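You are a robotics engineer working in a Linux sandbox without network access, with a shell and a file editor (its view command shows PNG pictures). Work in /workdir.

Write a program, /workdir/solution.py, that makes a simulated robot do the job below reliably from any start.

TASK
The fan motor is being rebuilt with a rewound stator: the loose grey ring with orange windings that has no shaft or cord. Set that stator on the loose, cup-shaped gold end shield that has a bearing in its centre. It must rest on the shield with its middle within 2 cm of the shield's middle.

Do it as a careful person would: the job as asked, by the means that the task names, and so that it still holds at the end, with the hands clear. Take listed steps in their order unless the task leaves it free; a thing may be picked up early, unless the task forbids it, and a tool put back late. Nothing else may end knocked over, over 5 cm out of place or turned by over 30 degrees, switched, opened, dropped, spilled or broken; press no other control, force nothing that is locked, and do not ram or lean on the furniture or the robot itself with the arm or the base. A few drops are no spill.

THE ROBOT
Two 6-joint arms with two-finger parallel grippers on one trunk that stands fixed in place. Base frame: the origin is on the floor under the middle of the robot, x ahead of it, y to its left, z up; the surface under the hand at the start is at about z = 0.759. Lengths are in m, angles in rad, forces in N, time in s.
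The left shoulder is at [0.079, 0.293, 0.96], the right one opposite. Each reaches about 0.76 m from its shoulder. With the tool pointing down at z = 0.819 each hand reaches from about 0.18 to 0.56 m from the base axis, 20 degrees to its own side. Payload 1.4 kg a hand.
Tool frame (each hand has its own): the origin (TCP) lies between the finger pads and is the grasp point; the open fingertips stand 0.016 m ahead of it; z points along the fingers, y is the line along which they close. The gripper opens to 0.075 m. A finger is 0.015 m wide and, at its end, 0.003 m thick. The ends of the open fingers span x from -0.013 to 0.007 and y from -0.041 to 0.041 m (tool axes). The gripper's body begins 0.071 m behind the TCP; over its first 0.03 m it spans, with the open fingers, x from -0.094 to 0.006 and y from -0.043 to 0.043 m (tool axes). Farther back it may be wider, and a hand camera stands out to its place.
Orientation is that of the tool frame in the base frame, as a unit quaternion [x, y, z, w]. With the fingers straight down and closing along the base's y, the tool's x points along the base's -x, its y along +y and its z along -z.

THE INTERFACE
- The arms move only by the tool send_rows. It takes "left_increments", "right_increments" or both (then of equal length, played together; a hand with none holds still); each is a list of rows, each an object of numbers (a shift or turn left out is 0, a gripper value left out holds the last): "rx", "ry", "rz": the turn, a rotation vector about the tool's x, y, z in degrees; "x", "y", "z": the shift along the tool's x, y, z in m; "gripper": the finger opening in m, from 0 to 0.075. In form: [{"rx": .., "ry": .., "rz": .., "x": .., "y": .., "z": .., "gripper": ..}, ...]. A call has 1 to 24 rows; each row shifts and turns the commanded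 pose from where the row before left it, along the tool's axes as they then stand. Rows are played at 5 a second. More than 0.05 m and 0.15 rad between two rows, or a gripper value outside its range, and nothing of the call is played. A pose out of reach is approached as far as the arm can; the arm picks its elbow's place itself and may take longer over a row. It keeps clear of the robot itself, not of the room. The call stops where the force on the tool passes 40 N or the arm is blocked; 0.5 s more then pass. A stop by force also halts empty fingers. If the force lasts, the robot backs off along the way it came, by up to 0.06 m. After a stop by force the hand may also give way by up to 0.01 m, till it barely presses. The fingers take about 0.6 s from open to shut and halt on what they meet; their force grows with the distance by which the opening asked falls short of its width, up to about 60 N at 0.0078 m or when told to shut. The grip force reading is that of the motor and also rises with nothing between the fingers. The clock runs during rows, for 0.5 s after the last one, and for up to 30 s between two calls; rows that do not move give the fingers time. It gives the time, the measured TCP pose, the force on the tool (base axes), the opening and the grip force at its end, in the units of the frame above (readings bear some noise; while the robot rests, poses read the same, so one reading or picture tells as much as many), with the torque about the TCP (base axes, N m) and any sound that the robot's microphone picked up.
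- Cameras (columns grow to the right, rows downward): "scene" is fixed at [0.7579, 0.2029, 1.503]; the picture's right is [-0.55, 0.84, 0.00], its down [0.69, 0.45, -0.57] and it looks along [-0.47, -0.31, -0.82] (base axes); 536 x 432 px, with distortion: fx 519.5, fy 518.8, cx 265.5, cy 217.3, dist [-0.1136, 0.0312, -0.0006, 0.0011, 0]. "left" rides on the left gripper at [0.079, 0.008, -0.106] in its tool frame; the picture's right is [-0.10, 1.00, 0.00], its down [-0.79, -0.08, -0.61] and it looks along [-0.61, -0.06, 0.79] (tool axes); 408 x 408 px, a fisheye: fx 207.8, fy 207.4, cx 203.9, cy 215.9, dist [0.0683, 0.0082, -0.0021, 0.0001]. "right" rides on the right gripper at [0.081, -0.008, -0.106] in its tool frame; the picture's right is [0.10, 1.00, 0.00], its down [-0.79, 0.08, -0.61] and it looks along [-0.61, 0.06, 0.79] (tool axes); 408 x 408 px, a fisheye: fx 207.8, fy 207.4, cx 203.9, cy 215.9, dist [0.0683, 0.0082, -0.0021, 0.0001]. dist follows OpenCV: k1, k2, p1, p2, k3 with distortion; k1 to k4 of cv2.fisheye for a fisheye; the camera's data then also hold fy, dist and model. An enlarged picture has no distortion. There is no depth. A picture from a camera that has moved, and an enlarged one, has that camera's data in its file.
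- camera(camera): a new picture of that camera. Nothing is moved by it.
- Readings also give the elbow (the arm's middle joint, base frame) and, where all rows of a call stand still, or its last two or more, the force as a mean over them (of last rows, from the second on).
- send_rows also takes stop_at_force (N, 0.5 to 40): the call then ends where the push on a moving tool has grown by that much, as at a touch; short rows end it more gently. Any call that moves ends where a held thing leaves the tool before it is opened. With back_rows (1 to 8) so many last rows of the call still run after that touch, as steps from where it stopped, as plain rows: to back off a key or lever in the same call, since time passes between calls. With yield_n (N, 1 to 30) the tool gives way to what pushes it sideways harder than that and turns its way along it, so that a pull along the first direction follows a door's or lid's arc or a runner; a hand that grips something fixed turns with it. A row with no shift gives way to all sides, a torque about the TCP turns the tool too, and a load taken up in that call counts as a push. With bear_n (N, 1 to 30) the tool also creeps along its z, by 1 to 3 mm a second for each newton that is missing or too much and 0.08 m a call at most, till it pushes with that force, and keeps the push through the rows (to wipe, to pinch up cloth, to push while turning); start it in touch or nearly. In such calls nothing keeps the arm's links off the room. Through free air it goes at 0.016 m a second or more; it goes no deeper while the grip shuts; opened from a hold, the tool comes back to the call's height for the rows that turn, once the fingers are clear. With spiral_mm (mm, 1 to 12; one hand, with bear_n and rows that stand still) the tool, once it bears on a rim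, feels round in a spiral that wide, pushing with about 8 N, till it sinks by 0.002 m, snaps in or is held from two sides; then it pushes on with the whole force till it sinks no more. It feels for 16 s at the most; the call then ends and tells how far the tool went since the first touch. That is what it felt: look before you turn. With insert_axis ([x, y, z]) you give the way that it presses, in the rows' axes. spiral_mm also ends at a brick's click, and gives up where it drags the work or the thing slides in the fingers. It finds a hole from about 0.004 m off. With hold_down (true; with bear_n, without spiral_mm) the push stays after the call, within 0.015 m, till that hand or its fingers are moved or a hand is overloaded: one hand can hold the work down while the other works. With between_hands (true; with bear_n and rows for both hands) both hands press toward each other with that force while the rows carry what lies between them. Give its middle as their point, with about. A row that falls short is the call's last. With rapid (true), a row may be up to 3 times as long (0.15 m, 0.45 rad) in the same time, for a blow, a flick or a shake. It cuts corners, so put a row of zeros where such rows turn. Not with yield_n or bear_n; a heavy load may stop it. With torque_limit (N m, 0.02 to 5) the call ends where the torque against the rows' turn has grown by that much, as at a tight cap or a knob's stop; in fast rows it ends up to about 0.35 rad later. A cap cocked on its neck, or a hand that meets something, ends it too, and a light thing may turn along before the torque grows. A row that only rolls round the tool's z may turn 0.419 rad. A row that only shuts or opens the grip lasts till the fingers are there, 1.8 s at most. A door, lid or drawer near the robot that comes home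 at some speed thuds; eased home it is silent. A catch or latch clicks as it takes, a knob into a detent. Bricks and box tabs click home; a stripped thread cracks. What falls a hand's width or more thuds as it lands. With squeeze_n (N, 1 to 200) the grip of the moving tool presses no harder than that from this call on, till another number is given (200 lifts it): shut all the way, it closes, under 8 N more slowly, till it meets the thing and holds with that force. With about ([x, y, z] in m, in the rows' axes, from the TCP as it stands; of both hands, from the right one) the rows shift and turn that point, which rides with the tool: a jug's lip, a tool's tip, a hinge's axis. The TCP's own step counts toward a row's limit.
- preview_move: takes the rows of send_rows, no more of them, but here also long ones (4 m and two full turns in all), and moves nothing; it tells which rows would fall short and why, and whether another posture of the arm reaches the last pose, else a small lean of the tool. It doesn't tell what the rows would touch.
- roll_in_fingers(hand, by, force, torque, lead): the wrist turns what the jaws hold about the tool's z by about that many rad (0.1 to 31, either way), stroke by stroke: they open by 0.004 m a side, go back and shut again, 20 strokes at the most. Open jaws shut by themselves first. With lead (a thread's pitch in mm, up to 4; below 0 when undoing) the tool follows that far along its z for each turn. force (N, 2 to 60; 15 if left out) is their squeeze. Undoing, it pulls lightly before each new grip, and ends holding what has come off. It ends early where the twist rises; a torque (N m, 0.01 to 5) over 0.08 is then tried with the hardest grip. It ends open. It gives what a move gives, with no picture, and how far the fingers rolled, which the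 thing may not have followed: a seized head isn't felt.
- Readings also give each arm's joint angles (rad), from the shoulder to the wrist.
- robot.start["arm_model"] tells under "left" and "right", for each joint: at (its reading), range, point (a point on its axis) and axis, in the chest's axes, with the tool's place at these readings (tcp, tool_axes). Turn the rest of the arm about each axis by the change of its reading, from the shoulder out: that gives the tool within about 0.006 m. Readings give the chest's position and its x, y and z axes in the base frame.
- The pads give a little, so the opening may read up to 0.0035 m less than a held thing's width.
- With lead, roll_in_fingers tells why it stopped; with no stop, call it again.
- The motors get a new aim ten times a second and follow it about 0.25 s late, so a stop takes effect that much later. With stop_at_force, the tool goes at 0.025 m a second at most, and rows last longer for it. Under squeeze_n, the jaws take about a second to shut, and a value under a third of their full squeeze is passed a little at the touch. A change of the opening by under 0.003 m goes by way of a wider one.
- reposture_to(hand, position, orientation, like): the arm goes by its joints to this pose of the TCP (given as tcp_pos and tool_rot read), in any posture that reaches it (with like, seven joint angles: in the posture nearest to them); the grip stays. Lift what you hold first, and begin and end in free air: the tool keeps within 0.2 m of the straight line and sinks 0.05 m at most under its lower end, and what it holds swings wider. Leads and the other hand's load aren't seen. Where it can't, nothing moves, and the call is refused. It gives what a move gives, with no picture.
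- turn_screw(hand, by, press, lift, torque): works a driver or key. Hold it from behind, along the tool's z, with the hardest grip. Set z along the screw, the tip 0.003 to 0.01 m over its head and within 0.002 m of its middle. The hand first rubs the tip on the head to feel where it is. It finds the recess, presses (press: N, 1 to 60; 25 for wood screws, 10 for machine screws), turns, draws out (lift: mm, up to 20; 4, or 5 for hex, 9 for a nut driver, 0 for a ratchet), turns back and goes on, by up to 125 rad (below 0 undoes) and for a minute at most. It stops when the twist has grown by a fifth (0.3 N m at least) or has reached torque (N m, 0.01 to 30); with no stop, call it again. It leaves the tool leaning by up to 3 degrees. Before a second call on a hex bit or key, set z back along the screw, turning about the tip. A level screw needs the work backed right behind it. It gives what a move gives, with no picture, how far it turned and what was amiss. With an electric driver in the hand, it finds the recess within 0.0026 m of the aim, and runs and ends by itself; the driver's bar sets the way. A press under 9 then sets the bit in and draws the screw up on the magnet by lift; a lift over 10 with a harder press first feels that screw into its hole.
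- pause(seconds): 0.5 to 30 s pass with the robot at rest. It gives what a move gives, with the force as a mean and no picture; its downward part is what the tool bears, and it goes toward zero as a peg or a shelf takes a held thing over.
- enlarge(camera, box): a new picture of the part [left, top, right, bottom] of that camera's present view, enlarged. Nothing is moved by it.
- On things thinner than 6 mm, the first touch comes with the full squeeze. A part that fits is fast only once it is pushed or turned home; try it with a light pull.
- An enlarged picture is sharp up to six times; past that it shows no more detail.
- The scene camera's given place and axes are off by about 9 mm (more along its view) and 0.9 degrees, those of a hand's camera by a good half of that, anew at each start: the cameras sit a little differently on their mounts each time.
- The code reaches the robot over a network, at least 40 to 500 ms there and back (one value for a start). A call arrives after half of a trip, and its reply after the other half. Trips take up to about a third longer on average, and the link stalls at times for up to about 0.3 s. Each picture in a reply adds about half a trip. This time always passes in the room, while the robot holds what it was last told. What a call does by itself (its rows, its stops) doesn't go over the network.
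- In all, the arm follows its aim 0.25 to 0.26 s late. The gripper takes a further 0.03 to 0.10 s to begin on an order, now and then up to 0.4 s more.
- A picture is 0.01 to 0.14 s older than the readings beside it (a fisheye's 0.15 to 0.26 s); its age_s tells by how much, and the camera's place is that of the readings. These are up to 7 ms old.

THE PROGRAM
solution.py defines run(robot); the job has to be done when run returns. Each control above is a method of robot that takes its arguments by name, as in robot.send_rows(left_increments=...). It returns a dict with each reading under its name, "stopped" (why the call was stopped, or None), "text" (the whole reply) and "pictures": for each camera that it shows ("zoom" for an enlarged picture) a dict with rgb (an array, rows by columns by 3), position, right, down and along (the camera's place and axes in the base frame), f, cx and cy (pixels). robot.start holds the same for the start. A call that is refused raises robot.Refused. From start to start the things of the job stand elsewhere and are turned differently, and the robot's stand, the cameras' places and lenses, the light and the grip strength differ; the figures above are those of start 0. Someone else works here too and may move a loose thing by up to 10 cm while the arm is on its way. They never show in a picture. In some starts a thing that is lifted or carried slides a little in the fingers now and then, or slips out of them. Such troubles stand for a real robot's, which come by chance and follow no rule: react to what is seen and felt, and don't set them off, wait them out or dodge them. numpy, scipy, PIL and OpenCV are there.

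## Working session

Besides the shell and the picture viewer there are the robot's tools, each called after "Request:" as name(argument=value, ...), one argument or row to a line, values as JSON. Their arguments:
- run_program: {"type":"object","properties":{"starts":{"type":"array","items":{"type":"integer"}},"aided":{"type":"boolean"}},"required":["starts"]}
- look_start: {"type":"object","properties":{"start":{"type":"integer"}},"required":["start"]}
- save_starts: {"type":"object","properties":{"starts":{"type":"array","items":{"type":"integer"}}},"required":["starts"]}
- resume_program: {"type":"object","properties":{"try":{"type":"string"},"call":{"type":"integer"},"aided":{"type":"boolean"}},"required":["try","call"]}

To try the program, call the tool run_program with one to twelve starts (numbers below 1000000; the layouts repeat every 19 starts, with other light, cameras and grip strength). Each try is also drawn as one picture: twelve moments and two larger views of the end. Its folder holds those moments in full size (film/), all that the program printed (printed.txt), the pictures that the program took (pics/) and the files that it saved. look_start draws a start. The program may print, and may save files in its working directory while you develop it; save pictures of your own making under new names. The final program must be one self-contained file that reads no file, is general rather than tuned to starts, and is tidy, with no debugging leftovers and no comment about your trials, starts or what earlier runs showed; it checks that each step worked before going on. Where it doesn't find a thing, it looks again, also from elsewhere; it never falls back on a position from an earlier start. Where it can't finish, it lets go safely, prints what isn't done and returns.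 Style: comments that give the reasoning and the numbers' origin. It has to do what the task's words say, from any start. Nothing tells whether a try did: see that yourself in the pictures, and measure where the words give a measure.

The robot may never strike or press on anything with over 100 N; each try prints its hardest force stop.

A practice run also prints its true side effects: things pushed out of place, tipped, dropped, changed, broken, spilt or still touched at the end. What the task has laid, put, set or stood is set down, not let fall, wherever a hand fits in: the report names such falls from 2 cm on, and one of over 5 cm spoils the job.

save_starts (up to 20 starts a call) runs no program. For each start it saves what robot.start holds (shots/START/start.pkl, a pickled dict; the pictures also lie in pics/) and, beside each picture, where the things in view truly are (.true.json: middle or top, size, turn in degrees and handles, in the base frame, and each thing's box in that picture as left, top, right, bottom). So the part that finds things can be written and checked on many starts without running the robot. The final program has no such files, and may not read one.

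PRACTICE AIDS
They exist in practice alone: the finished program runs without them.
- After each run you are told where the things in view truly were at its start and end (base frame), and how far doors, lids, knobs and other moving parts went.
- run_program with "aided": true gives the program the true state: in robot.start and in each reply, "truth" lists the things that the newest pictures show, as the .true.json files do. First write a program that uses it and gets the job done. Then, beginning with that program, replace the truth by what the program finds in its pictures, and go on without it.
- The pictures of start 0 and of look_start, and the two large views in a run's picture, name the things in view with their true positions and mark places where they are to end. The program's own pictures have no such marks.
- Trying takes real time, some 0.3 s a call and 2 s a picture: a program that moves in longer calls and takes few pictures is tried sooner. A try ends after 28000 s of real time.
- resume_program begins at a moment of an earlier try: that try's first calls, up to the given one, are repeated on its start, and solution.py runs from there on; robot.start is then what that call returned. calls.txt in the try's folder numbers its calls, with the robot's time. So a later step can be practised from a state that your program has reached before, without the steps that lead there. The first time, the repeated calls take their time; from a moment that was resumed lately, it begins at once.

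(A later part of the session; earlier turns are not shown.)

```bash
cd /workdir; ls; wc -l solution.py; cat mk.sh; sed -n 1,430p solution.py
```

```text
dev
mk.sh
pics
runs
shots
solution.py
solution_keep.py
src
src_v1
src_v2
src_v3
src_v4
src_v5
src_v6
start0
1260 solution.py
#!/bin/sh
# mk.sh dev : with logging;  mk.sh : the final program
cd /workdir
if [ "$1" = dev ]; then cat src/a_vision.py src/b_robot.py src/c_job.py src/z_dev.py $2 > solution.py; else cat src/a_vision.py src/b_robot.py src/c_job.py > solution.py; fi
python3 -c "import ast;ast.parse(open('solution.py').read())"
"""Set the rewound stator on the loose end shield of the fan motor.

Both parts are spotted by colour and then measured by fitting edge models to enlarged pictures.
The arm is soft and its readings are some degrees off, so every fine move is steered by what the
hand's own camera sees: fingers, stator and shield in one picture, relative to each other.
The stator is pinched by its upper winding, carried low, and its lower winding is let into the
shield's cup until the iron stack lies on the flange.

Lengths are in m and angles in rad, in the base frame unless said otherwise. The parts' sizes were
measured in enlarged pictures.
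"""
from contextlib import suppress
from functools import partial
from itertools import product

import cv2
import numpy as np
from scipy.optimize import least_squares
from scipy.spatial.transform import Rotation

MM = 0.001
DEG = np.pi / 180
UP = np.array([0.0, 0.0, 1.0])
BENCH_Z = 0.759  # From the robot's description; only the first, coarse search leans on it.


class Setback(Exception):
    """A step did not work out; the job lets go safely and takes it up afresh."""


# ---------------------------------------------------------------- Geometry

def turn(vector):
    return Rotation.from_rotvec(vector).as_matrix()


def rotvec(matrix):
    return Rotation.from_matrix(matrix).as_rotvec()


def unit(v):
    return v / (np.linalg.norm(v, axis=-1, keepdims=True) + 1e-12)


def heading(yaw):
    return np.array([np.cos(yaw), np.sin(yaw), 0.0])


def level_distance(a, b):
    return np.linalg.norm((a - b)[..., :2], axis=-1)


def angle_between(a, b):
    return np.arctan2(np.linalg.norm(np.cross(a, b)), a @ b)


def swing(a, b):
    """The shortest rotation that takes direction a to direction b."""
    return turn(unit(np.cross(a, b)) * angle_between(a, b))


class Pose:
    """A rigid placement; called with points, it maps them out of its own frame."""

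    def __init__(self, rot, pos):
        self.rot, self.pos = np.array(rot, float), np.array(pos, float)
        self.axis = self.rot[:, 2]

    def __call__(self, points):
        return points @ self.rot.T + self.pos

    def __mul__(self, other):
        return Pose(self.rot @ other.rot, self(other.pos))

    def __sub__(self, other):
        """The shift and the rotation vector that lead from the other pose to this one."""
        return np.r_[self.pos - other.pos, rotvec(self.rot @ other.rot.T)]

    def local(self, points):
        return (points - self.pos) @ self.rot

    def inverse(self):
        return Pose(self.rot.T, -self.pos @ self.rot)

    def nudged(self, delta):
        return Pose(turn(delta[3:]) @ self.rot, self.pos + delta[:3])

    def raised(self, height):
        return Pose(self.rot, self.pos + height * UP)


# ---------------------------------------------------------------- Edge models

# What the picture does on crossing an edge to the right of its tangent.
ANY, LIGHTER, DARKER, LESS_RED = range(4)


def circle(radius, z, count, centre=(0.0, 0.0)):
    angle = (np.arange(count) + 0.5) * 2 * np.pi / count
    out = np.stack([np.cos(angle), np.sin(angle), 0 * angle], -1)
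    return out * radius + [*centre, z], np.cross(UP, out)


def straight(x, ys, z):
    return np.stack([0 * ys + x, ys, 0 * ys + z], -1), np.tile([0.0, 1.0, 0.0], (len(ys), 1))


def grazed(radius, z, wide, high, eye, side, count):
    """The outer (side 1) or inner (-1) line along which the sight grazes a ring of oval section.

    Gives its points, its tangents and the points' heights over the ring's middle.
    """
    middle, along = circle(radius, z, count)
    out, ray = np.cross(along, UP), eye - middle
    angle = np.arctan2(ray[:, 2] / high, (ray * out).sum(1) / wide) - side * np.pi / 2
    height = high * np.sin(angle)
    return middle + out * wide * np.cos(angle)[:, None] + UP * height[:, None], side * along, height


def four_times(points, tangents):
    turns = [turn(UP * k * np.pi / 2) for k in range(4)]
    return np.vstack([points @ t.T for t in turns]), np.vstack([tangents @ t.T for t in turns])


def bundle(curves):
    """Join (points, tangents, kind, weight) curves into four arrays with one row a point."""
    points, tangents, kinds, weights = zip(*[
        (p, t, np.full(len(p), kind), np.full(len(p), weight)) for p, t, kind, weight in curves])
    return np.vstack(points), np.vstack(tangents), np.hstack(kinds), np.hstack(weights)


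def screened(solid, points, eye, slack):
    """Which points have the solid, grown by slack, between them and the eye."""
    steps = np.geomspace(1, 140, 40)[:, None, None] * MM
    return solid.contains(points + steps * unit(eye - points), slack).any(0)


class Stator:
    """A square iron stack with rounded corners and a ring of winding on either face.

    The origin is its middle and z its axis; it looks the same either way up.
    """
    name = "stator"
    REST = 23 * MM  # Height of the origin over what it stands on.
    FLAT, CORNER, STACK, BORE = 36.5 * MM, 44 * MM, 7 * MM, 21.2 * MM
    HOLE_AT, HOLE = 28 * MM, 2.25 * MM
    COIL_R, COIL_Z, COIL_WIDE, COIL_HIGH = 27.4 * MM, 16.3 * MM, 4.5 * MM, 6.7 * MM
    FOOT = -REST * UP  # The middle of the lower winding's underside.

    def contains(self, p, slack):
        r, z = np.hypot(p[..., 0], p[..., 1]), abs(p[..., 2])
        stack = ((abs(p[..., :2]).max(-1) < self.FLAT + slack) & (r < self.CORNER + slack)
                 & (r > self.BORE - slack) & (z < self.STACK + slack))
        coil = np.hypot((r - self.COIL_R) / (self.COIL_WIDE + slack),
                        np.maximum(z - self.COIL_Z, 0) / (self.COIL_HIGH + slack)) < 1
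        return stack | coil

    def edges(self, eye):
        # The winding is lumpy, so it counts for less than the iron's crisp edges.
        coil = self.COIL_R, self.COIL_Z, self.COIL_WIDE, self.COIL_HIGH
        curves = [(*grazed(*coil, eye, side, 64)[:2], LESS_RED, 0.3) for side in (1, -1)]
        arc, along = circle(self.CORNER, 0.0, 120)
        corner = abs(arc).max(1) < self.FLAT - 0.5 * MM
        for z in (self.STACK, -self.STACK):
            curves.append((*four_times(*straight(self.FLAT, np.linspace(-20, 20, 17) * MM, z)), ANY, 1.0))
            curves.append((arc[corner] + z * UP, along[corner], ANY, 0.6))
        curves.append((*four_times(*circle(self.HOLE, self.STACK, 10, [self.HOLE_AT] * 2)), LIGHTER, 1.0))
        curves.append((*circle(self.BORE, -self.STACK, 48), ANY, 0.6))
        model = bundle(curves)
        seen = ~screened(self, model[0], eye, -0.4 * MM)
        return [column[seen] for column in model]

    def redness(self, view, pose):
        """Red less green along the upper winding, as a share of its brightness."""
        values = view.sample(view.project(pose(circle(self.COIL_R, self.COIL_Z + self.COIL_HIGH / 2, 48)[0])))
        return np.median(values[:, 1] / values[:, 0])


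class Shield:
    """A cup with a square flange and a bearing in its floor; the origin is the middle of its mouth."""
    name = "end shield"
    REST = 24 * MM
    FLAT, ROUND, RIM, SHEET = 35.9 * MM, 16.1 * MM, 34.3 * MM, 1.5 * MM
    WALL, FILLET = 35.6 * MM, 8 * MM
    HOLE_AT, HOLE = 27.8 * MM, 1.8 * MM
    BEARING_Z = -15.7 * MM
    # Where the bearing's dark bore, bright inner race, dark seal and bright outer race end.
    BEARING = ((3.9 * MM, LIGHTER), (5.8 * MM, DARKER), (9 * MM, LIGHTER), (12.6 * MM, DARKER))

    def in_sight(self, points, eye):
        """Points inside the cup show only through its mouth, those outside only past its flange."""
        at_mouth = (points - (eye - points) * (points[:, 2] / (eye[2] - points[:, 2] + 1e-9))[:, None])[:, :2]
        past = np.linalg.norm(np.maximum(abs(at_mouth) - self.FLAT + self.ROUND, 0), axis=1) - self.ROUND
        return (points[:, 2] >= -self.SHEET) | np.where(
            points[:, 2] == self.BEARING_Z, np.hypot(*at_mouth.T) < self.RIM, past > 2.5 * MM)

    def edges(self, eye):
        curves = [(*circle(r, self.BEARING_Z, int(r / 0.4 / MM)), kind, 1.0) for r, kind in self.BEARING]
        # One side has a cut-out 20 mm wide, which the model leaves out of account.
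        curves.append((*circle(self.RIM, 0.0, 72), ANY, 0.7))
        inset = self.FLAT - self.ROUND
        side = straight(self.FLAT, np.linspace(-inset, inset, 17), 0.0)
        arc = circle(self.ROUND, 0.0, 44, [inset] * 2)
        outline, along = four_times(*(np.vstack([s, a[:11]]) for s, a in zip(side, arc)))
        curves.append((outline, along, ANY, 1.0))
        facing = (np.cross(along, UP) * unit(eye - outline)).sum(1) > 0.3
        curves.append((outline[facing] - self.SHEET * UP, along[facing], ANY, 0.5))
        curves.append((*four_times(*circle(self.HOLE, 0.0, 8, [self.HOLE_AT] * 2)), ANY, 0.7))
        outline, along, height = grazed(self.WALL - self.FILLET, self.FILLET - self.REST,
                                        self.FILLET, self.FILLET, eye, 1, 96)
        curves.append((outline[height < 0], along[height < 0], ANY, 1.0))
        model = bundle(curves)
        seen = self.in_sight(model[0], eye)
        return [column[seen] for column in model]

    def bearing_contrast(self, view, pose):
        """How much brighter both races are than the seal between them, as a logarithm; 0 if hidden."""
        levels = []
        for (inner, _), (outer, _) in zip(self.BEARING, self.BEARING[1:]):
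            ring = circle((inner + outer) / 2, self.BEARING_Z, 36)[0]
            ring = pose(ring[self.in_sight(ring, pose.local(view.eye))])
            ring = ring[view.shows(ring)]
            if len(ring) < 9:
                return 0.0
            levels.append(np.log(np.median(view.sample(view.project(ring))[:, 0])))
        return min(levels[0], levels[2]) - levels[1]


class Stand:
    """The plate that the robot stands on, which overhangs the bench; 8 mm are added all round."""
    LOW, HIGH = np.array([-0.2, -0.44, 0.78]), np.array([0.168, 0.44, 0.855])

    def contains(self, p, slack):
        return ((p > self.LOW - slack) & (p < self.HIGH + slack)).all(-1)


class Fingers:
    """The two tapering fingers, in the tool frame."""
    TIP = np.array([6, 0, 16]) * MM  # The corner of the pads that is nearest the camera.
    OUTLINE = np.array([[-22, 0, -13], [-10.6, 0, 0], [0, 0, 0], [0, 2.9, 0], [0, 7.75, -26.4]]) * MM

    def __init__(self, opening):
        self.tip = self.TIP + [0, opening / 2, 0]

    def contains(self, p, slack):
        # The slopes are those of the outline's first and last stretch.
        x, y, back = p[..., 0] - self.tip[0], abs(p[..., 1]) - self.tip[1], self.tip[2] - p[..., 2]
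        return ((back > -slack) & (x < slack) & (x > -10.6 * MM - 0.88 * back - slack)
                & (y > -slack) & (y < 2.9 * MM + 0.18 * back + slack))

    def edges(self, eye):
        curves = []
        for side in (1, -1):
            corners = (self.OUTLINE + self.tip) * [1, side, 1]
            for a, b, count in zip(corners, corners[1:], (8, 8, 5, 12)):
                share = np.linspace(0.15, 0.85, count)[:, None]
                curves.append((a + share * (b - a), np.tile(unit(b - a), (count, 1)), ANY, 1.0))
        return bundle(curves)


STATOR, SHIELD, STAND = Stator(), Shield(), Stand()


# ---------------------------------------------------------------- Pictures

def look_up(image, uv):
    where = np.clip(uv.reshape(len(uv), -1, 2), -1e4, 1e4).astype(np.float32)
    values = cv2.remap(image, where, None, cv2.INTER_LINEAR, borderMode=cv2.BORDER_REPLICATE)
    return values.reshape(uv.shape[:-1] + image.shape[2:])


class View:
    """A picture, the camera's pose, and the solids known to stand in front of things."""

    def __init__(self, picture, camera, screens=()):
        self.picture, self.camera, self.eye = picture, camera, camera.pos
        self.screens = list(screens)
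        self.size = np.array(picture["rgb"].shape[1::-1])
        red, green, blue = cv2.split(picture["rgb"].astype(np.float32))
        # Brightness, redness, yellowness. Contrasts are divided by the first; the 12 grey levels
        # added to it keep the grain of dark places from counting as edges.
        self.channels = cv2.merge([(red + green + blue) / 3 + 12, red - green, green - blue])
        self.blurred, self.cluttered = {}, {}

    def project(self, points):
        x, y, z = np.moveaxis(self.camera.local(points), -1, 0)
        lens = self.picture
        model, k = lens.get("model"), lens.get("dist")
        if model == "fisheye":
            r = np.hypot(x, y) + 1e-12
            angle = np.minimum(np.arctan2(r, z), np.pi / 2)
            scale = angle * np.polyval([*k[::-1], 1], angle ** 2) / r
            a, b = x * scale, y * scale
        else:
            a, b = x / np.maximum(z, MM), y / np.maximum(z, MM)
            if model == "radial":
                r2 = np.minimum(a * a + b * b, 1.0)  # The polynomial folds back far outside the picture.
                scale = 1 + k[0] * r2 + k[1] * r2 ** 2 + k[4] * r2 ** 3
                a, b = (a * scale + 2 * k[2] * a * b + k[3] * (r2 + 2 * a * a),
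                        b * scale + 2 * k[3] * a * b + k[2] * (r2 + 2 * b * b))
        return np.stack([lens["cx"] + lens["f"] * a, lens["cy"] + lens.get("fy", lens["f"]) * b], -1)

    def covers(self, uv):
        return ((uv >= 4) & (uv <= self.size - 5)).all(-1)

    def shows(self, points):
        seen = self.covers(self.project(points)) & ~screened(STAND, points, self.eye, 0.0)
        for solid, place in self.screens:
            seen &= ~screened(solid, place.local(points), place.local(self.eye), MM)
        return seen

    def sample(self, uv, blur=0.7):
        if blur not in self.blurred:
            self.blurred[blur] = cv2.GaussianBlur(self.channels, (0, 0), blur)
        return look_up(self.blurred[blur], uv)

    def clutter(self, uv, reach):
        """The mean contrast round these pixels, between points that lie reach to either side."""
        if reach not in self.cluttered:
            smooth = cv2.GaussianBlur(self.channels, (0, 0), 0.5 * reach)
            slope = np.linalg.norm(np.gradient(smooth, axis=(0, 1)), axis=(0, 3)) / smooth[..., 0]
            self.cluttered[reach] = cv2.GaussianBlur(2 * reach * slope, (0, 0), 4 * reach)
        return look_up(self.cluttered[reach], uv)

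    def sight_axes(self, point):
        """Two directions across the line of sight to a point, and the one along it."""
        ray = unit(point - self.eye)
        side = unit(np.cross(ray, self.camera.rot[:, 1]))
        return np.array([side, np.cross(ray, side), ray])

    def scale(self, point):
        """Pixels per metre across the line of sight at a point."""
        steps = self.project(point + MM * self.sight_axes(point)[:2]) - self.project(point)
        return np.sqrt(abs(np.linalg.det(steps))) / MM

    def at_height(self, pose, height):
        """A pose slid along the line of sight, where a picture tells least, to a height that is known."""
        ray = pose.pos - self.eye
        return Pose(pose.rot, self.eye + ray * (height - self.eye[2]) / ray[2])

    def plan(self, centre, half, step):
        """The picture laid out on a level square: its points, their values, and which are in view."""
        count = round(half / step)
        grid = np.arange(-count, count + 1) * step
        points = centre + np.stack(np.broadcast_arrays(grid[:, None], grid[None, :], 0.0), -1)
        uv = self.project(points)
        return points, self.sample(uv), self.covers(uv)

    def edges(self, part, pose):
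        """The part's visible edge points with their pixel places, tangents, normals, kinds, weights."""
        points, tangents, kinds, weights = part.edges(pose.local(self.eye))
        uv, seen = self.project(pose(points)), self.shows(pose(points))
        along = unit(self.project(pose(points + 0.1 * MM * tangents)) - uv)
        normal = np.stack([-along[:, 1], along[:, 0]], -1)
        return [column[seen] for column in (points, uv, along, normal, kinds, weights)]


# ---------------------------------------------------------------- Fitting a model to a picture

FEWEST_POINTS = 30  # Five for each of a pose's six unknowns.
SPREADS = np.array([2, 2, 1.5, 1.2, 0.9, 0.7, 0.5, 0.5]) * MM  # How far edges are sought, round by round.
# A model laid on the wrong place picks up a score of 0.25 to 0.45 from the texture; one that is
# right has 0.5 to 0.8.
ABSENT, TRUSTED, SURE = 0.4, 0.48, 0.58


def edge_strength(jump, kinds):
    choices = [np.linalg.norm(jump, axis=-1), jump[..., 0], -jump[..., 0], -jump[..., 1]]
    return np.maximum(np.choose(kinds[:, None], choices), 0)


def edges_across(view, edges, scale, reach):
    """The picture's edges along each model point's normal: offsets in pixels, and contrasts at them."""
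    _, uv, along, normal, kinds, _ = edges
    step = max(0.5, 0.15 * MM * scale)
    count = int(np.ceil(reach / step)) + 3
    offsets = np.arange(-count, count + 1) * step
    line = uv[:, None] + offsets[None, :, None] * normal[:, None]
    values = sum(view.sample(line + k * 0.5 * MM * scale * along[:, None]) for k in (-1, 0, 1)) / 3
    strength = edge_strength(values[:, 4:] - values[:, :-4], kinds) / values[..., 0].mean(1, keepdims=True)
    before, here, after = strength[:, :-2], strength[:, 1:-1], strength[:, 2:]
    # Only peaks count; a parabola through each places it between the samples.
    fraction = np.clip(0.5 * (before - after) / np.minimum(before - 2 * here + after, -1e-6), -0.5, 0.5)
    return offsets[3:-3] + fraction * step, here * (here >= before) * (here > after)


def score_of(view, part, pose):
    """The share of the model's points that lie on the strongest edge within 3.5 mm, however faint."""
    edges, scale = view.edges(part, pose), view.scale(pose.pos)
    if len(edges[0]) < FEWEST_POINTS:
        return 0.0
    offsets, contrast = edges_across(view, edges, scale, 3.5 * MM * scale)
    near = contrast * np.exp(-0.5 * (offsets / max(0.4 * MM * scale, 0.7)) ** 2)
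    return float(np.average(near.max(1) / (contrast.max(1) + 0.02), weights=edges[5]))  # 2 % is grain.


def fit(view, part, start, slack=0.06, rise=20 * MM, anchor=None):
    """Draw the model onto the picture's edges by robust least squares; gives score and pose.

    In what the picture does not tell, a weak spring holds it to the anchor, or else to the start:
    it gives 20 mm on the level, rise in height and slack (rad) in its turn.
    """
    pose, anchor = start, anchor or start
    spring = np.diag(np.array([20 * MM, 20 * MM, rise, slack, slack, slack]) ** -2.0)
    for spread in SPREADS:
        edges, scale = view.edges(part, pose), view.scale(pose.pos)
        points, uv, _, normal, _, weights = edges
        if len(points) < FEWEST_POINTS:
            break
        pixels = max(spread * scale, 0.7)
        offsets, contrast = edges_across(view, edges, scale, 2.5 * pixels)
        # Merit levels off above 12 % contrast, so that glints do not outweigh plain edges.
        merit = contrast / (contrast + 0.12) * np.exp(-0.5 * (offsets / pixels) ** 2)
        miss, weights = offsets[np.arange(len(merit)), merit.argmax(1)], weights * merit.max(1)
        jacobian = np.stack([((view.project(pose.nudged(1e-5 * d)(points)) - uv) * normal).sum(1) / 1e-5
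                             for d in np.eye(6)], 1)
        delta = np.zeros(6)
        for _ in range(4):
            w = weights / (pixels ** 2 + 4 * (miss - jacobian @ delta) ** 2)
            delta = np.linalg.solve(jacobian.T @ (w[:, None] * jacobian) + spring,
                                    jacobian.T @ (w * miss) - spring @ (pose - anchor))
        pose = pose.nudged(delta)
    return score_of(view, part, pose), pose


def scan(view, part, pose, across, depth):
    """Shift the model, unturned, over a grid across and along the sight; gives the best merit and pose."""
    step = 1.5 * MM  # Within the first of SPREADS, so that a fit can take over.
    edges = view.edges(part, pose)
    if len(edges[0]) < FEWEST_POINTS:
```

```bash
cd /workdir; sed -n 431,830p solution.py
```

```text
        return 0.0, pose
    points, _, _, normal, kinds, weights = (column[::1 + len(column) // 150] for column in edges)
    # A step in depth moves the parts' corners, 44 mm out, by as much as one across.
    steps = step, step, step * np.linalg.norm(pose.pos - view.eye) / STATOR.CORNER
    ranges = [np.arange(-round(r / s), round(r / s) + 1) * s for r, s in zip((across, across, depth), steps)]
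    shifts = np.stack(np.meshgrid(*ranges), -1).reshape(-1, 3) @ view.sight_axes(pose.pos)
    uv = view.project(pose(points)[:, None] + shifts)
    reach = max(1.0, round(0.6 * step * view.scale(pose.pos), 1))
    ahead, behind = (view.sample(uv + k * reach * normal[:, None], 0.5 * reach) for k in (1, -1))
    strength = 2 * edge_strength(ahead - behind, kinds) / (ahead + behind)[..., 0]
    # An edge counts by how far it stands out, or the winding's texture would draw every model to it.
    merit = np.average(strength / (strength + 0.04 + 1.5 * view.clutter(uv, reach)), axis=0, weights=weights)
    return merit.max(), Pose(pose.rot, pose.pos + shifts[merit.argmax()])


def best_of(results):
    return max(results, key=lambda result: result[0])


# ---------------------------------------------------------------- Finding a part

def peaks(score, points, count, apart):
    score, found = score.copy(), []
    while len(found) < count and score.max() > 0:
        best = np.unravel_index(score.argmax(), score.shape)
        found.append((float(score[best]), points[best]))
        score[level_distance(points, points[best]) < apart] = 0
    return found


def ring_contrast(image, step, inner, outer):
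    """By how much a ring (radii in mm) exceeds another one round it, at each pixel.

    Of eight sectors the second to fourth weakest count: an edge or a stripe then scores nothing,
    while a finger may cover one sector.
    """
    count = int(max(*inner, *outer) * MM / step) + 1
    a, b = np.mgrid[-count:count + 1, -count:count + 1] * step / MM
    radius, sector = np.hypot(a, b), np.round(np.arctan2(a, b) / (np.pi / 4)) % 8
    contrasts = []
    for k in range(8):
        plus, minus = ((radius >= low) & (radius < high) & (sector == k) for low, high in (inner, outer))
        kernel = plus / plus.sum() - minus / minus.sum()
        contrasts.append(cv2.filter2D(image.astype(np.float32), -1, kernel.astype(np.float32)))
    return np.maximum(np.sort(contrasts, 0)[1:4].mean(0), 0)


def spot(view, part, near, radius, count):
    """Places within radius of a point that have the part's colour and size, the likeliest first."""
    step = 3 * MM if radius > 0.1 else 1.5 * MM
    lift = UP * (STATOR.COIL_Z if part is STATOR else SHIELD.BEARING_Z / 2)
    points, plan, in_view = view.plan(near + lift, radius + 60 * MM, step)
    red, yellow = plan[..., 1] / plan[..., 0], plan[..., 2] / plan[..., 0]
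    if part is STATOR:
        score = ring_contrast(np.clip(red, -0.1, 0.6), step, (22, 32), (42, 52))
    else:
        # Yellower than the bench but not orange, and full of fine reflections, unlike paint.
        gold = np.clip(yellow, 0, 0.5) - 2 * np.maximum(red - 0.2, 0)
        light = np.log(plan[..., 0])
        detail = np.minimum(abs(light - cv2.GaussianBlur(light, (0, 0), 4.5 * MM / step)), 0.1)
        score = np.sqrt(np.prod([ring_contrast(image, step, (10, 32), (48, 60)) for image in (gold, detail)], 0))
    return peaks(score * in_view * (level_distance(points, near) < radius), points - lift, count, 50 * MM)


def spot_bearing(view, near, radius):
    """Places for the shield that show a bearing's bright inner race between dark bore and seal."""
    step, lift = 0.4 * MM, UP * SHIELD.BEARING_Z
    points, plan, in_view = view.plan(near + lift, radius + 12 * MM, step)
    rings = np.hypot(*np.mgrid[-28:29, -28:29]) * step / MM
    kernel = 0
    for low, high, weight in ((0, 3.4, -0.3), (4.1, 5.6, 0.5), (6.2, 8.6, -0.7), (9.3, 11, 0.5)):
        band = (rings >= low) & (rings < high)
        kernel = kernel + weight * band / band.sum()
    score = cv2.filter2D(np.log(plan[..., 0]), -1, kernel.astype(np.float32))
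    return peaks(score * in_view * (level_distance(points, near) < radius), points - lift, 2, 10 * MM)


def fit_any_yaw(view, part, seeds, across):
    """The best fit from these poses, each tried at all turns about its axis (the parts are square)."""
    guesses = [scan(view, part, Pose(seed.rot @ turn(UP * yaw * DEG), seed.pos), across, 45 * MM)
               for seed in seeds for yaw in range(0, 90, 6)]
    guesses.sort(key=lambda guess: -guess[0])
    return [fit(view, part, pose) for _, pose in guesses[:6]]


def locate(view, part, guess, radius):
    """Score and pose of a part that lies within radius of a guess, turned any way about its axis."""
    def seeds(points, tilt=0):
        tilts = [turn(tilt * DEG * heading(k * np.pi / 4)) for k in range(8 if tilt else 1)]
        mark = UP * (STATOR.COIL_Z if part is STATOR else SHIELD.BEARING_Z)  # What was spotted stays in place.
        return [Pose(rot @ guess.rot, point + mark - rot @ mark) for point in points for rot in tilts]

    blob = [point for _, point in spot(view, part, guess.pos, radius, 1)] or [guess.pos]
    # The cheap searches come first. The tilts are for a hand whose readings are off, and for a stator
    # that has slipped and lies with one side in the cup, or leans from the bench on the shield's edge.
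    if part is STATOR:
        searches = [(seeds(blob), 6), ([guess], 12)] + [(seeds(blob, tilt), 6) for tilt in (6, 17, 28, 39)]
    else:
        bearings = [point for _, point in spot_bearing(view, guess.pos, radius)]
        searches = [(seeds(bearings), 1.5), (seeds(blob), 12), ([guess], 12), (seeds(bearings, 6), 1.5)]
    fits = [(0.0, guess)]
    for poses, across in searches:
        fits += fit_any_yaw(view, part, poses, across * MM)
        fits.append(fit(view, part, best_of(fits)[1]))  # From a poor seed, one fit does not get all the way.
        if best_of(fits)[0] > SURE:
            break
    return best_of(fits)


def follow(view, part, expected, rise=20 * MM):
    """Score and pose of a part that is within 6 mm of where it is expected, and hardly turned."""
    starts = expected, scan(view, part, expected, 6 * MM, 6 * MM)[1]
    return best_of([fit(view, part, start, 0.03, rise, expected) for start in starts])


def track(view, part, expected):
    """Like follow, but if the part is not plainly there, a clearly better fit within 3 cm is taken."""
    near = follow(view, part, expected)
    wide = near if near[0] > SURE else locate(view, part, expected, 30 * MM)
    return wide if wide[0] > near[0] + SURE - TRUSTED else near


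# ---------------------------------------------------------------- The robot

class Camera:
    """The scene camera, or the one that an arm carries."""

    def __init__(self, robot, name, arm=None):
        self.robot, self.name, self.arm = robot, name, arm
        self.lens = robot.start["pictures"][name]
        axes = np.array([self.lens[k] for k in ("right", "down", "along")], float).T
        self.mount = Pose(Rotation.from_matrix(axes).as_matrix(), self.lens["position"])
        if arm:
            self.mount = arm.tool.inverse() * self.mount

    def view(self, picture):
        if not self.arm:
            return View(picture, self.mount)
        return View(picture, self.arm.tool * self.mount, [(Fingers(self.arm.opening), self.arm.tool)])

    def whole(self):
        return self.view(self.robot.camera(camera=self.name)["pictures"][self.name])

    def zoom(self, point, half):
        """An enlarged view that reaches half (m) to each side of a point; None if that is out of sight."""
        if self.arm:
            self.arm.settle()
        wide = self.view(self.lens)
        middle, reach = wide.project(point), half * wide.scale(point)
        if not wide.covers(middle):
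            return None
        box = np.r_[np.maximum(middle - reach, 0), np.minimum(middle + reach, wide.size)]
        return self.view(self.robot.enlarge(camera=self.name, box=[int(v) for v in box])["pictures"]["zoom"])


def tool_axes(yaw, lean):
    """Fingers down, but leaning towards the heading yaw; they close across that heading."""
    return turn(UP * yaw) @ turn([0, np.pi - lean, 0])


def line(start, end, speed):
    """Poses on from start to end, five a second and well within a row's limit of 0.15 rad."""
    delta = end - start
    count = int(max(np.linalg.norm(delta[:3]) * 5 / speed, np.linalg.norm(delta[3:]) / 0.1)) + 1
    steps = np.r_[0.4, np.ones(count), 0.4] if count > 2 else np.ones(count)  # Long moves begin and end softly.
    return [start.nudged(delta * share) for share in np.cumsum(steps) / steps.sum()]


def rows_along(poses):
    steps = [before.inverse() * after for before, after in zip(poses, poses[1:])]
    names = "x", "y", "z", "rx", "ry", "rz"
    return [dict(zip(names, np.r_[step.pos, rotvec(step.rot) / DEG].tolist())) for step in steps]


class Arm:
    """One arm, aimed so that the tool, rather than the command, arrives at a goal."""
    # How far each joint trails its command by friction (rad), from sweeping it to and fro. The
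    # shoulder bears the whole arm, so its friction grows with each metre of the tool's lever.
    FRICTION, DRAG = np.array([3, 1.5, 6, 5, 4, 4]) * 1e-3, np.array([0, 0.026, 0, 0, 0, 0])
    # The stator's 4 N over each joint's stiffness (N m/rad): the sag per metre of lever.
    GIVE = 4.0 / np.array([80, 80, 80, 10, 10, 10])
    OPEN = 0.075

    def __init__(self, robot, hand):
        self.robot, self.hand, self.reading = robot, hand, robot.start
        model = robot.start["arm_model"][hand]
        limits = np.array(model["range"])
        self.free = limits[:, 1] > limits[:, 0]  # The model lists a seventh joint that is fixed.
        self.limits = limits[self.free].T
        self.limits[0, 2] = 0.4  # By the model the elbow is straight at 0.24, where it cannot be steered.
        self.home, self.points, self.axes = (np.array(model[k])[self.free] for k in ("at", "point", "axis"))
        self.chest = Pose(np.array(robot.start["chest axes"]).T, robot.start["chest position"])
        self.home_tool = Pose(np.array(model["tool_axes"]).T, model["tcp"])
        self.base = self.chest(self.points[0])
        self.skew = np.eye(3)  # The tool's true axes in those that are read; see level().
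        self.start = self.tool
        self.camera = Camera(robot, hand, self)
        self.folded = self.calibrated = False
        self.reset_aim()

    def reset_aim(self):
        """Take the command to be where the arm is, as at the start or after a stop."""
        self.aim, self.way, self.load = self.joints, np.zeros(6), 0.0

    @property
    def tool(self):
        rot = Rotation.from_quat(self.reading[self.hand + "_tool_rot"]).as_matrix()
        return Pose(rot @ self.skew, self.reading[self.hand + "_tcp_pos"])

    @property
    def joints(self):
        return np.array(self.reading[self.hand + "_joint angles"])[self.free]

    @property
    def opening(self):
        return self.reading[self.hand + "_opening"]

    @property
    def push(self):
        """The upward force on the tool, in N."""
        return self.reading[self.hand + "_wrist_force"][2]

    def forward(self, joints):
        """The tool's pose as the robot would read it at these joint angles, and its Jacobian."""
        pose, axes, points = self.chest, [], []
        for rot, axis, point in zip(turn(self.axes * (joints - self.home)[:, None]), self.axes, self.points):
            axes.append(pose.rot @ axis)
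            points.append(pose(point))
            pose = pose * Pose(rot, point - rot @ point)
        tool = pose * self.home_tool
        return tool, np.hstack([np.cross(axes, tool.pos - np.array(points)), axes]).T

    def inverse(self, goal, joints):
        """The joint angles near the given ones that come nearest to a goal, and by how much they miss."""
        goal = Pose(goal.rot @ self.skew.T, goal.pos)
        weights = np.array([1, 1, 1, 0.2, 0.2, 0.2])  # A radian counts as the hand's length.
        best = least_squares(lambda q: weights * (self.forward(q)[0] - goal), np.clip(joints, *self.limits),
                             lambda q: weights[:, None] * self.forward(q)[1], self.limits, xtol=1e-5, max_nfev=30)
        return best.x, np.linalg.norm(best.fun)

    def reaches(self, goal, elbow):
        """Whether a goal can be had with the elbow at this angle or more, and no joint at its stop."""
        joints, miss = self.inverse(goal, self.home)
        return miss < MM and joints[2] > elbow and abs(joints - self.limits).min() > 0.1

    def clears(self, goals):
        """Whether the robot says that the hand gets through these poses without meeting the robot itself."""
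        poses = [self.forward(self.aim)[0]] + [Pose(goal.rot @ self.skew.T, goal.pos) for goal in goals]
        preview = self.robot.preview_move(**{self.hand + "_increments": rows_along(poses)})
        return "fall short" not in preview["text"]

    def send(self, rows):
        self.reading = self.robot.send_rows(**{self.hand + "_increments": rows})
        trouble = self.reading["stopped"] or "out of reach" in self.reading["text"] and "out of reach"
        if trouble:
            self.reset_aim()
            raise Setback(f"the {self.hand} arm did not get through ({trouble})")

    def shift_aim(self, first, last, speed):
        """Lead the command briskly to the pose of the first joint angles, and at this speed on to the last."""
        before, start, end = (self.forward(joints)[0] for joints in (self.aim, first, last))
        rows = rows_along([before] + line(before, start, 0.12) + line(start, end, speed))
        for row in range(0, len(rows), 24):
            self.send(rows[row:row + 24])
        self.aim = last

    def lead(self, joints):
        """By how much the command has to lead these joint angles, with the present load and way."""
        levers = self.forward(joints)[1][2]
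        return self.load * self.GIVE * levers + self.way * (self.FRICTION + self.DRAG * abs(levers))

    def move(self, goal, speed, within=None, load=None):
        """Go to a goal in a straight line; with within (m), correct up to twice more.

        The command leads the goal by the sag under the load (1: the stator), by the friction of each
        joint in the way that it goes, and by whatever else the tool trails it now. So against
        something solid, each move presses harder by its own length: by 0.2 N a millimetre at full
        stretch and by 2 N near the shoulder. The lead is taken up first, or the joints would break
        loose one by one and bend the path.
        """
        load = self.load if load is None else load
        for _ in range(3 if within else 1):
            now, target = (self.inverse(pose, self.joints)[0] for pose in (self.tool, goal))
            rest = self.aim - now - self.lead(now)
            # Less than 1.5 mrad is within the rounding of the readings and no reason to reverse.
            self.way = np.where(abs(target - now) > 1.5e-3, np.sign(target - now), self.way)
            self.load = load
            self.shift_aim(now + self.lead(now) + rest, target + self.lead(target) + rest, speed)
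            if not within or np.linalg.norm(goal.pos - self.tool.pos) < within:
                return

    def relax(self):
        """Bring the command to where the arm is, so that it does not spring when it lets go."""
        self.shift_aim(self.aim, self.joints, 0.03)
        self.way, self.load = np.zeros(6), 0.0

    def grip(self, opening):
        self.send([{"gripper": opening}, {}])

    def settle(self):
        """A fisheye's picture is up to 0.26 s old, so the arm has to have stood still that long."""
        self.reading = self.robot.pause(seconds=0.5)

    def swing_to(self, joints):
        tool, like = self.forward(joints)[0], np.zeros(len(self.free))
        like[self.free] = joints
        self.reading = self.robot.reposture_to(
            hand=self.hand, position=tool.pos.tolist(), like=like.tolist(),
            orientation=Rotation.from_matrix(tool.rot).as_quat().tolist())
        self.reset_aim()
        if self.reading["stopped"]:
            raise Setback(f"the {self.hand} arm was stopped: {self.reading['stopped']}")

    def fold(self):
        """Draw the hand up and back over the shoulder, out of the other arm's way."""
        if not self.folded:
            self.swing_to(np.r_[self.joints[0], -0.85, 2.15, 1.3, np.pi / 2, 0.0])
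            self.folded = True

    def unfold(self):
        """Go back to the starting posture by the joints: a hand that turned while folded would meet its arm."""
        if self.folded:
            self.swing_to(self.home)
            self.folded = False

    def calibrate(self):
        """Shift the camera's mount until it sees the fingers where they are; it is up to 2 cm off."""
        view = self.camera.zoom(self.tool(Fingers.TIP), 62 * MM)
        view.screens.clear()
        fingers = Fingers(self.opening)
        score, seen = fit(view, fingers, scan(view, fingers, self.tool, 13 * MM, 18 * MM)[1], 0.002)
        if score > TRUSTED:
            mount = self.camera.mount
            self.camera.mount, self.calibrated = Pose(mount.rot, mount.pos - self.tool.local(seen.pos)), True

    def level(self, seen):
        """Use a part that stands upright as a spirit level for the hand; gives the part's righted pose."""
        tool = self.tool
        # By way of a rotation vector, so that rounding errors cannot build up in it.
        self.skew = turn(rotvec(self.skew @ tool.rot.T @ swing(seen.axis, UP) @ tool.rot))
        return self.tool * tool.inverse() * seen


# ---------------------------------------------------------------- The job

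# Where the middle of the upper winding is pinched, in the tool frame. This centres it on the pads
# and leaves the fingertips 1 to 3 mm over the stack at any lean that is used.
PINCH = np.array([0, 0, 10.7]) * MM
HELD = (54 * MM, 68 * MM)  # Openings that mean the winding: 64 mm wide, less the give of the pads.
# A lean of 20 degrees keeps the gripper's body from overhanging the stator, and lets the camera look
# under it. More lean reaches farther, until at 48 degrees the camera comes down to the height of
# the parts; less lean keeps the hand and its sight off the robot's own stand.
LEANS = np.array([20, 24, 28, 32, 36, 40, 44, 48, 10, 0, -10, -20]) * DEG
FLATTEST = 56 * DEG  # At a leaning stator the hand may lie this flat, its camera 37 mm over the bench.
# The least elbow angle, the radius round a part that the stand may not hide, and the room to be left
# behind the hand. They leave 7, 4 and 1 cm of reach to spare; the straighter the arm, the worse it aims.
MARGINS = (1.3, 36 * MM, 12 * MM), (1.0, 36 * MM, 12 * MM), (0.6, 10 * MM, 0.0)
CARRY = 38 * MM  # Height of the stator's foot: 14 mm more than the shield, yet no great fall.
BEYOND = 40 * MM  # Held this far past the shield, the stator lets the camera see the bearing.
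BESIDE = 0.10  # At this distance the parts' corners are 1 cm apart.
TILT = 8 * DEG  # For the entry; the winding's 1 mm of play in the cup allows 15 degrees.
# Where the tool has to get at a place: how far past it, how high over the bench, how much tilted.
TO_PASS = [(0.0, 0.075, 0.0)]
TO_STAND = [(0.0, 0.10, 0.0), (0.0, 0.043, 0.0)]
TO_ENTER = [(BEYOND, 0.085, 0.0), (0.0, 0.085, TILT), (0.0, 0.05, TILT), (0.0, 0.05, 0.0)]
SEATED = (STATOR.STACK - STATOR.REST) / MM  # The foot over the cup's mouth with the stack on the flange, in mm.
HOME = SEATED + 2.8  # That much allows for the error of measuring it.
DEEP = SEATED + 7  # From here down the winding's widest part is inside the cup.
# Upward forces (N) that mean contact. In free air the joints' friction reads as up to 4 N, and the
# stator's weight takes 4 N off that while it hangs in the fingers.
TOUCH, FIRM = 1.0, 5.0
ASKEW = 11 * DEG  # A part that seems tilted by more truly is: hand and camera together err by 8 at most.
MIDDLE = np.array([0.4, 0.0, BENCH_Z])  # 0.7 m round this covers both arms' reach.
REACH = 0.74  # An arm's 0.76 m, on the level of the bench 0.2 m under the shoulder.
NEAREST = 0.25  # Nearer to the shoulder's axis, the hand's camera would meet the arm's own foot.
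ROUNDS = 12  # Enough for several slips, each of which takes a fresh grip.


class Miss(Exception):
    """The winding has not gone into the cup; it is lifted out and aimed anew."""


def upright(pose):
    return angle_between(pose.axis, UP) < ASKEW


class Job:
    def __init__(self, robot):
        self.arms = [Arm(robot, "right"), Arm(robot, "left")]
        self.scene = Camera(robot, "scene")
        self.arm = None  # The working arm, with its lean and the heading of its tool.
        self.lean = self.yaw = 0.0
        self.stator = self.shield = None  # Their poses as last seen.
        self.grasp = None  # The stator's pose in the tool frame while it is held.
        self.aloft = False  # Whether it has been lifted, so that it would fall if let go.
        self.bench = BENCH_Z  # Its height as the working arm reads it.
        self.source = None  # Where the stator last stood on the bench.
        self.untouched = None  # The shield's pose before the stator first met it.
        self.failed = []  # The leans and arms with which it was not got up, or not seated flat.
```

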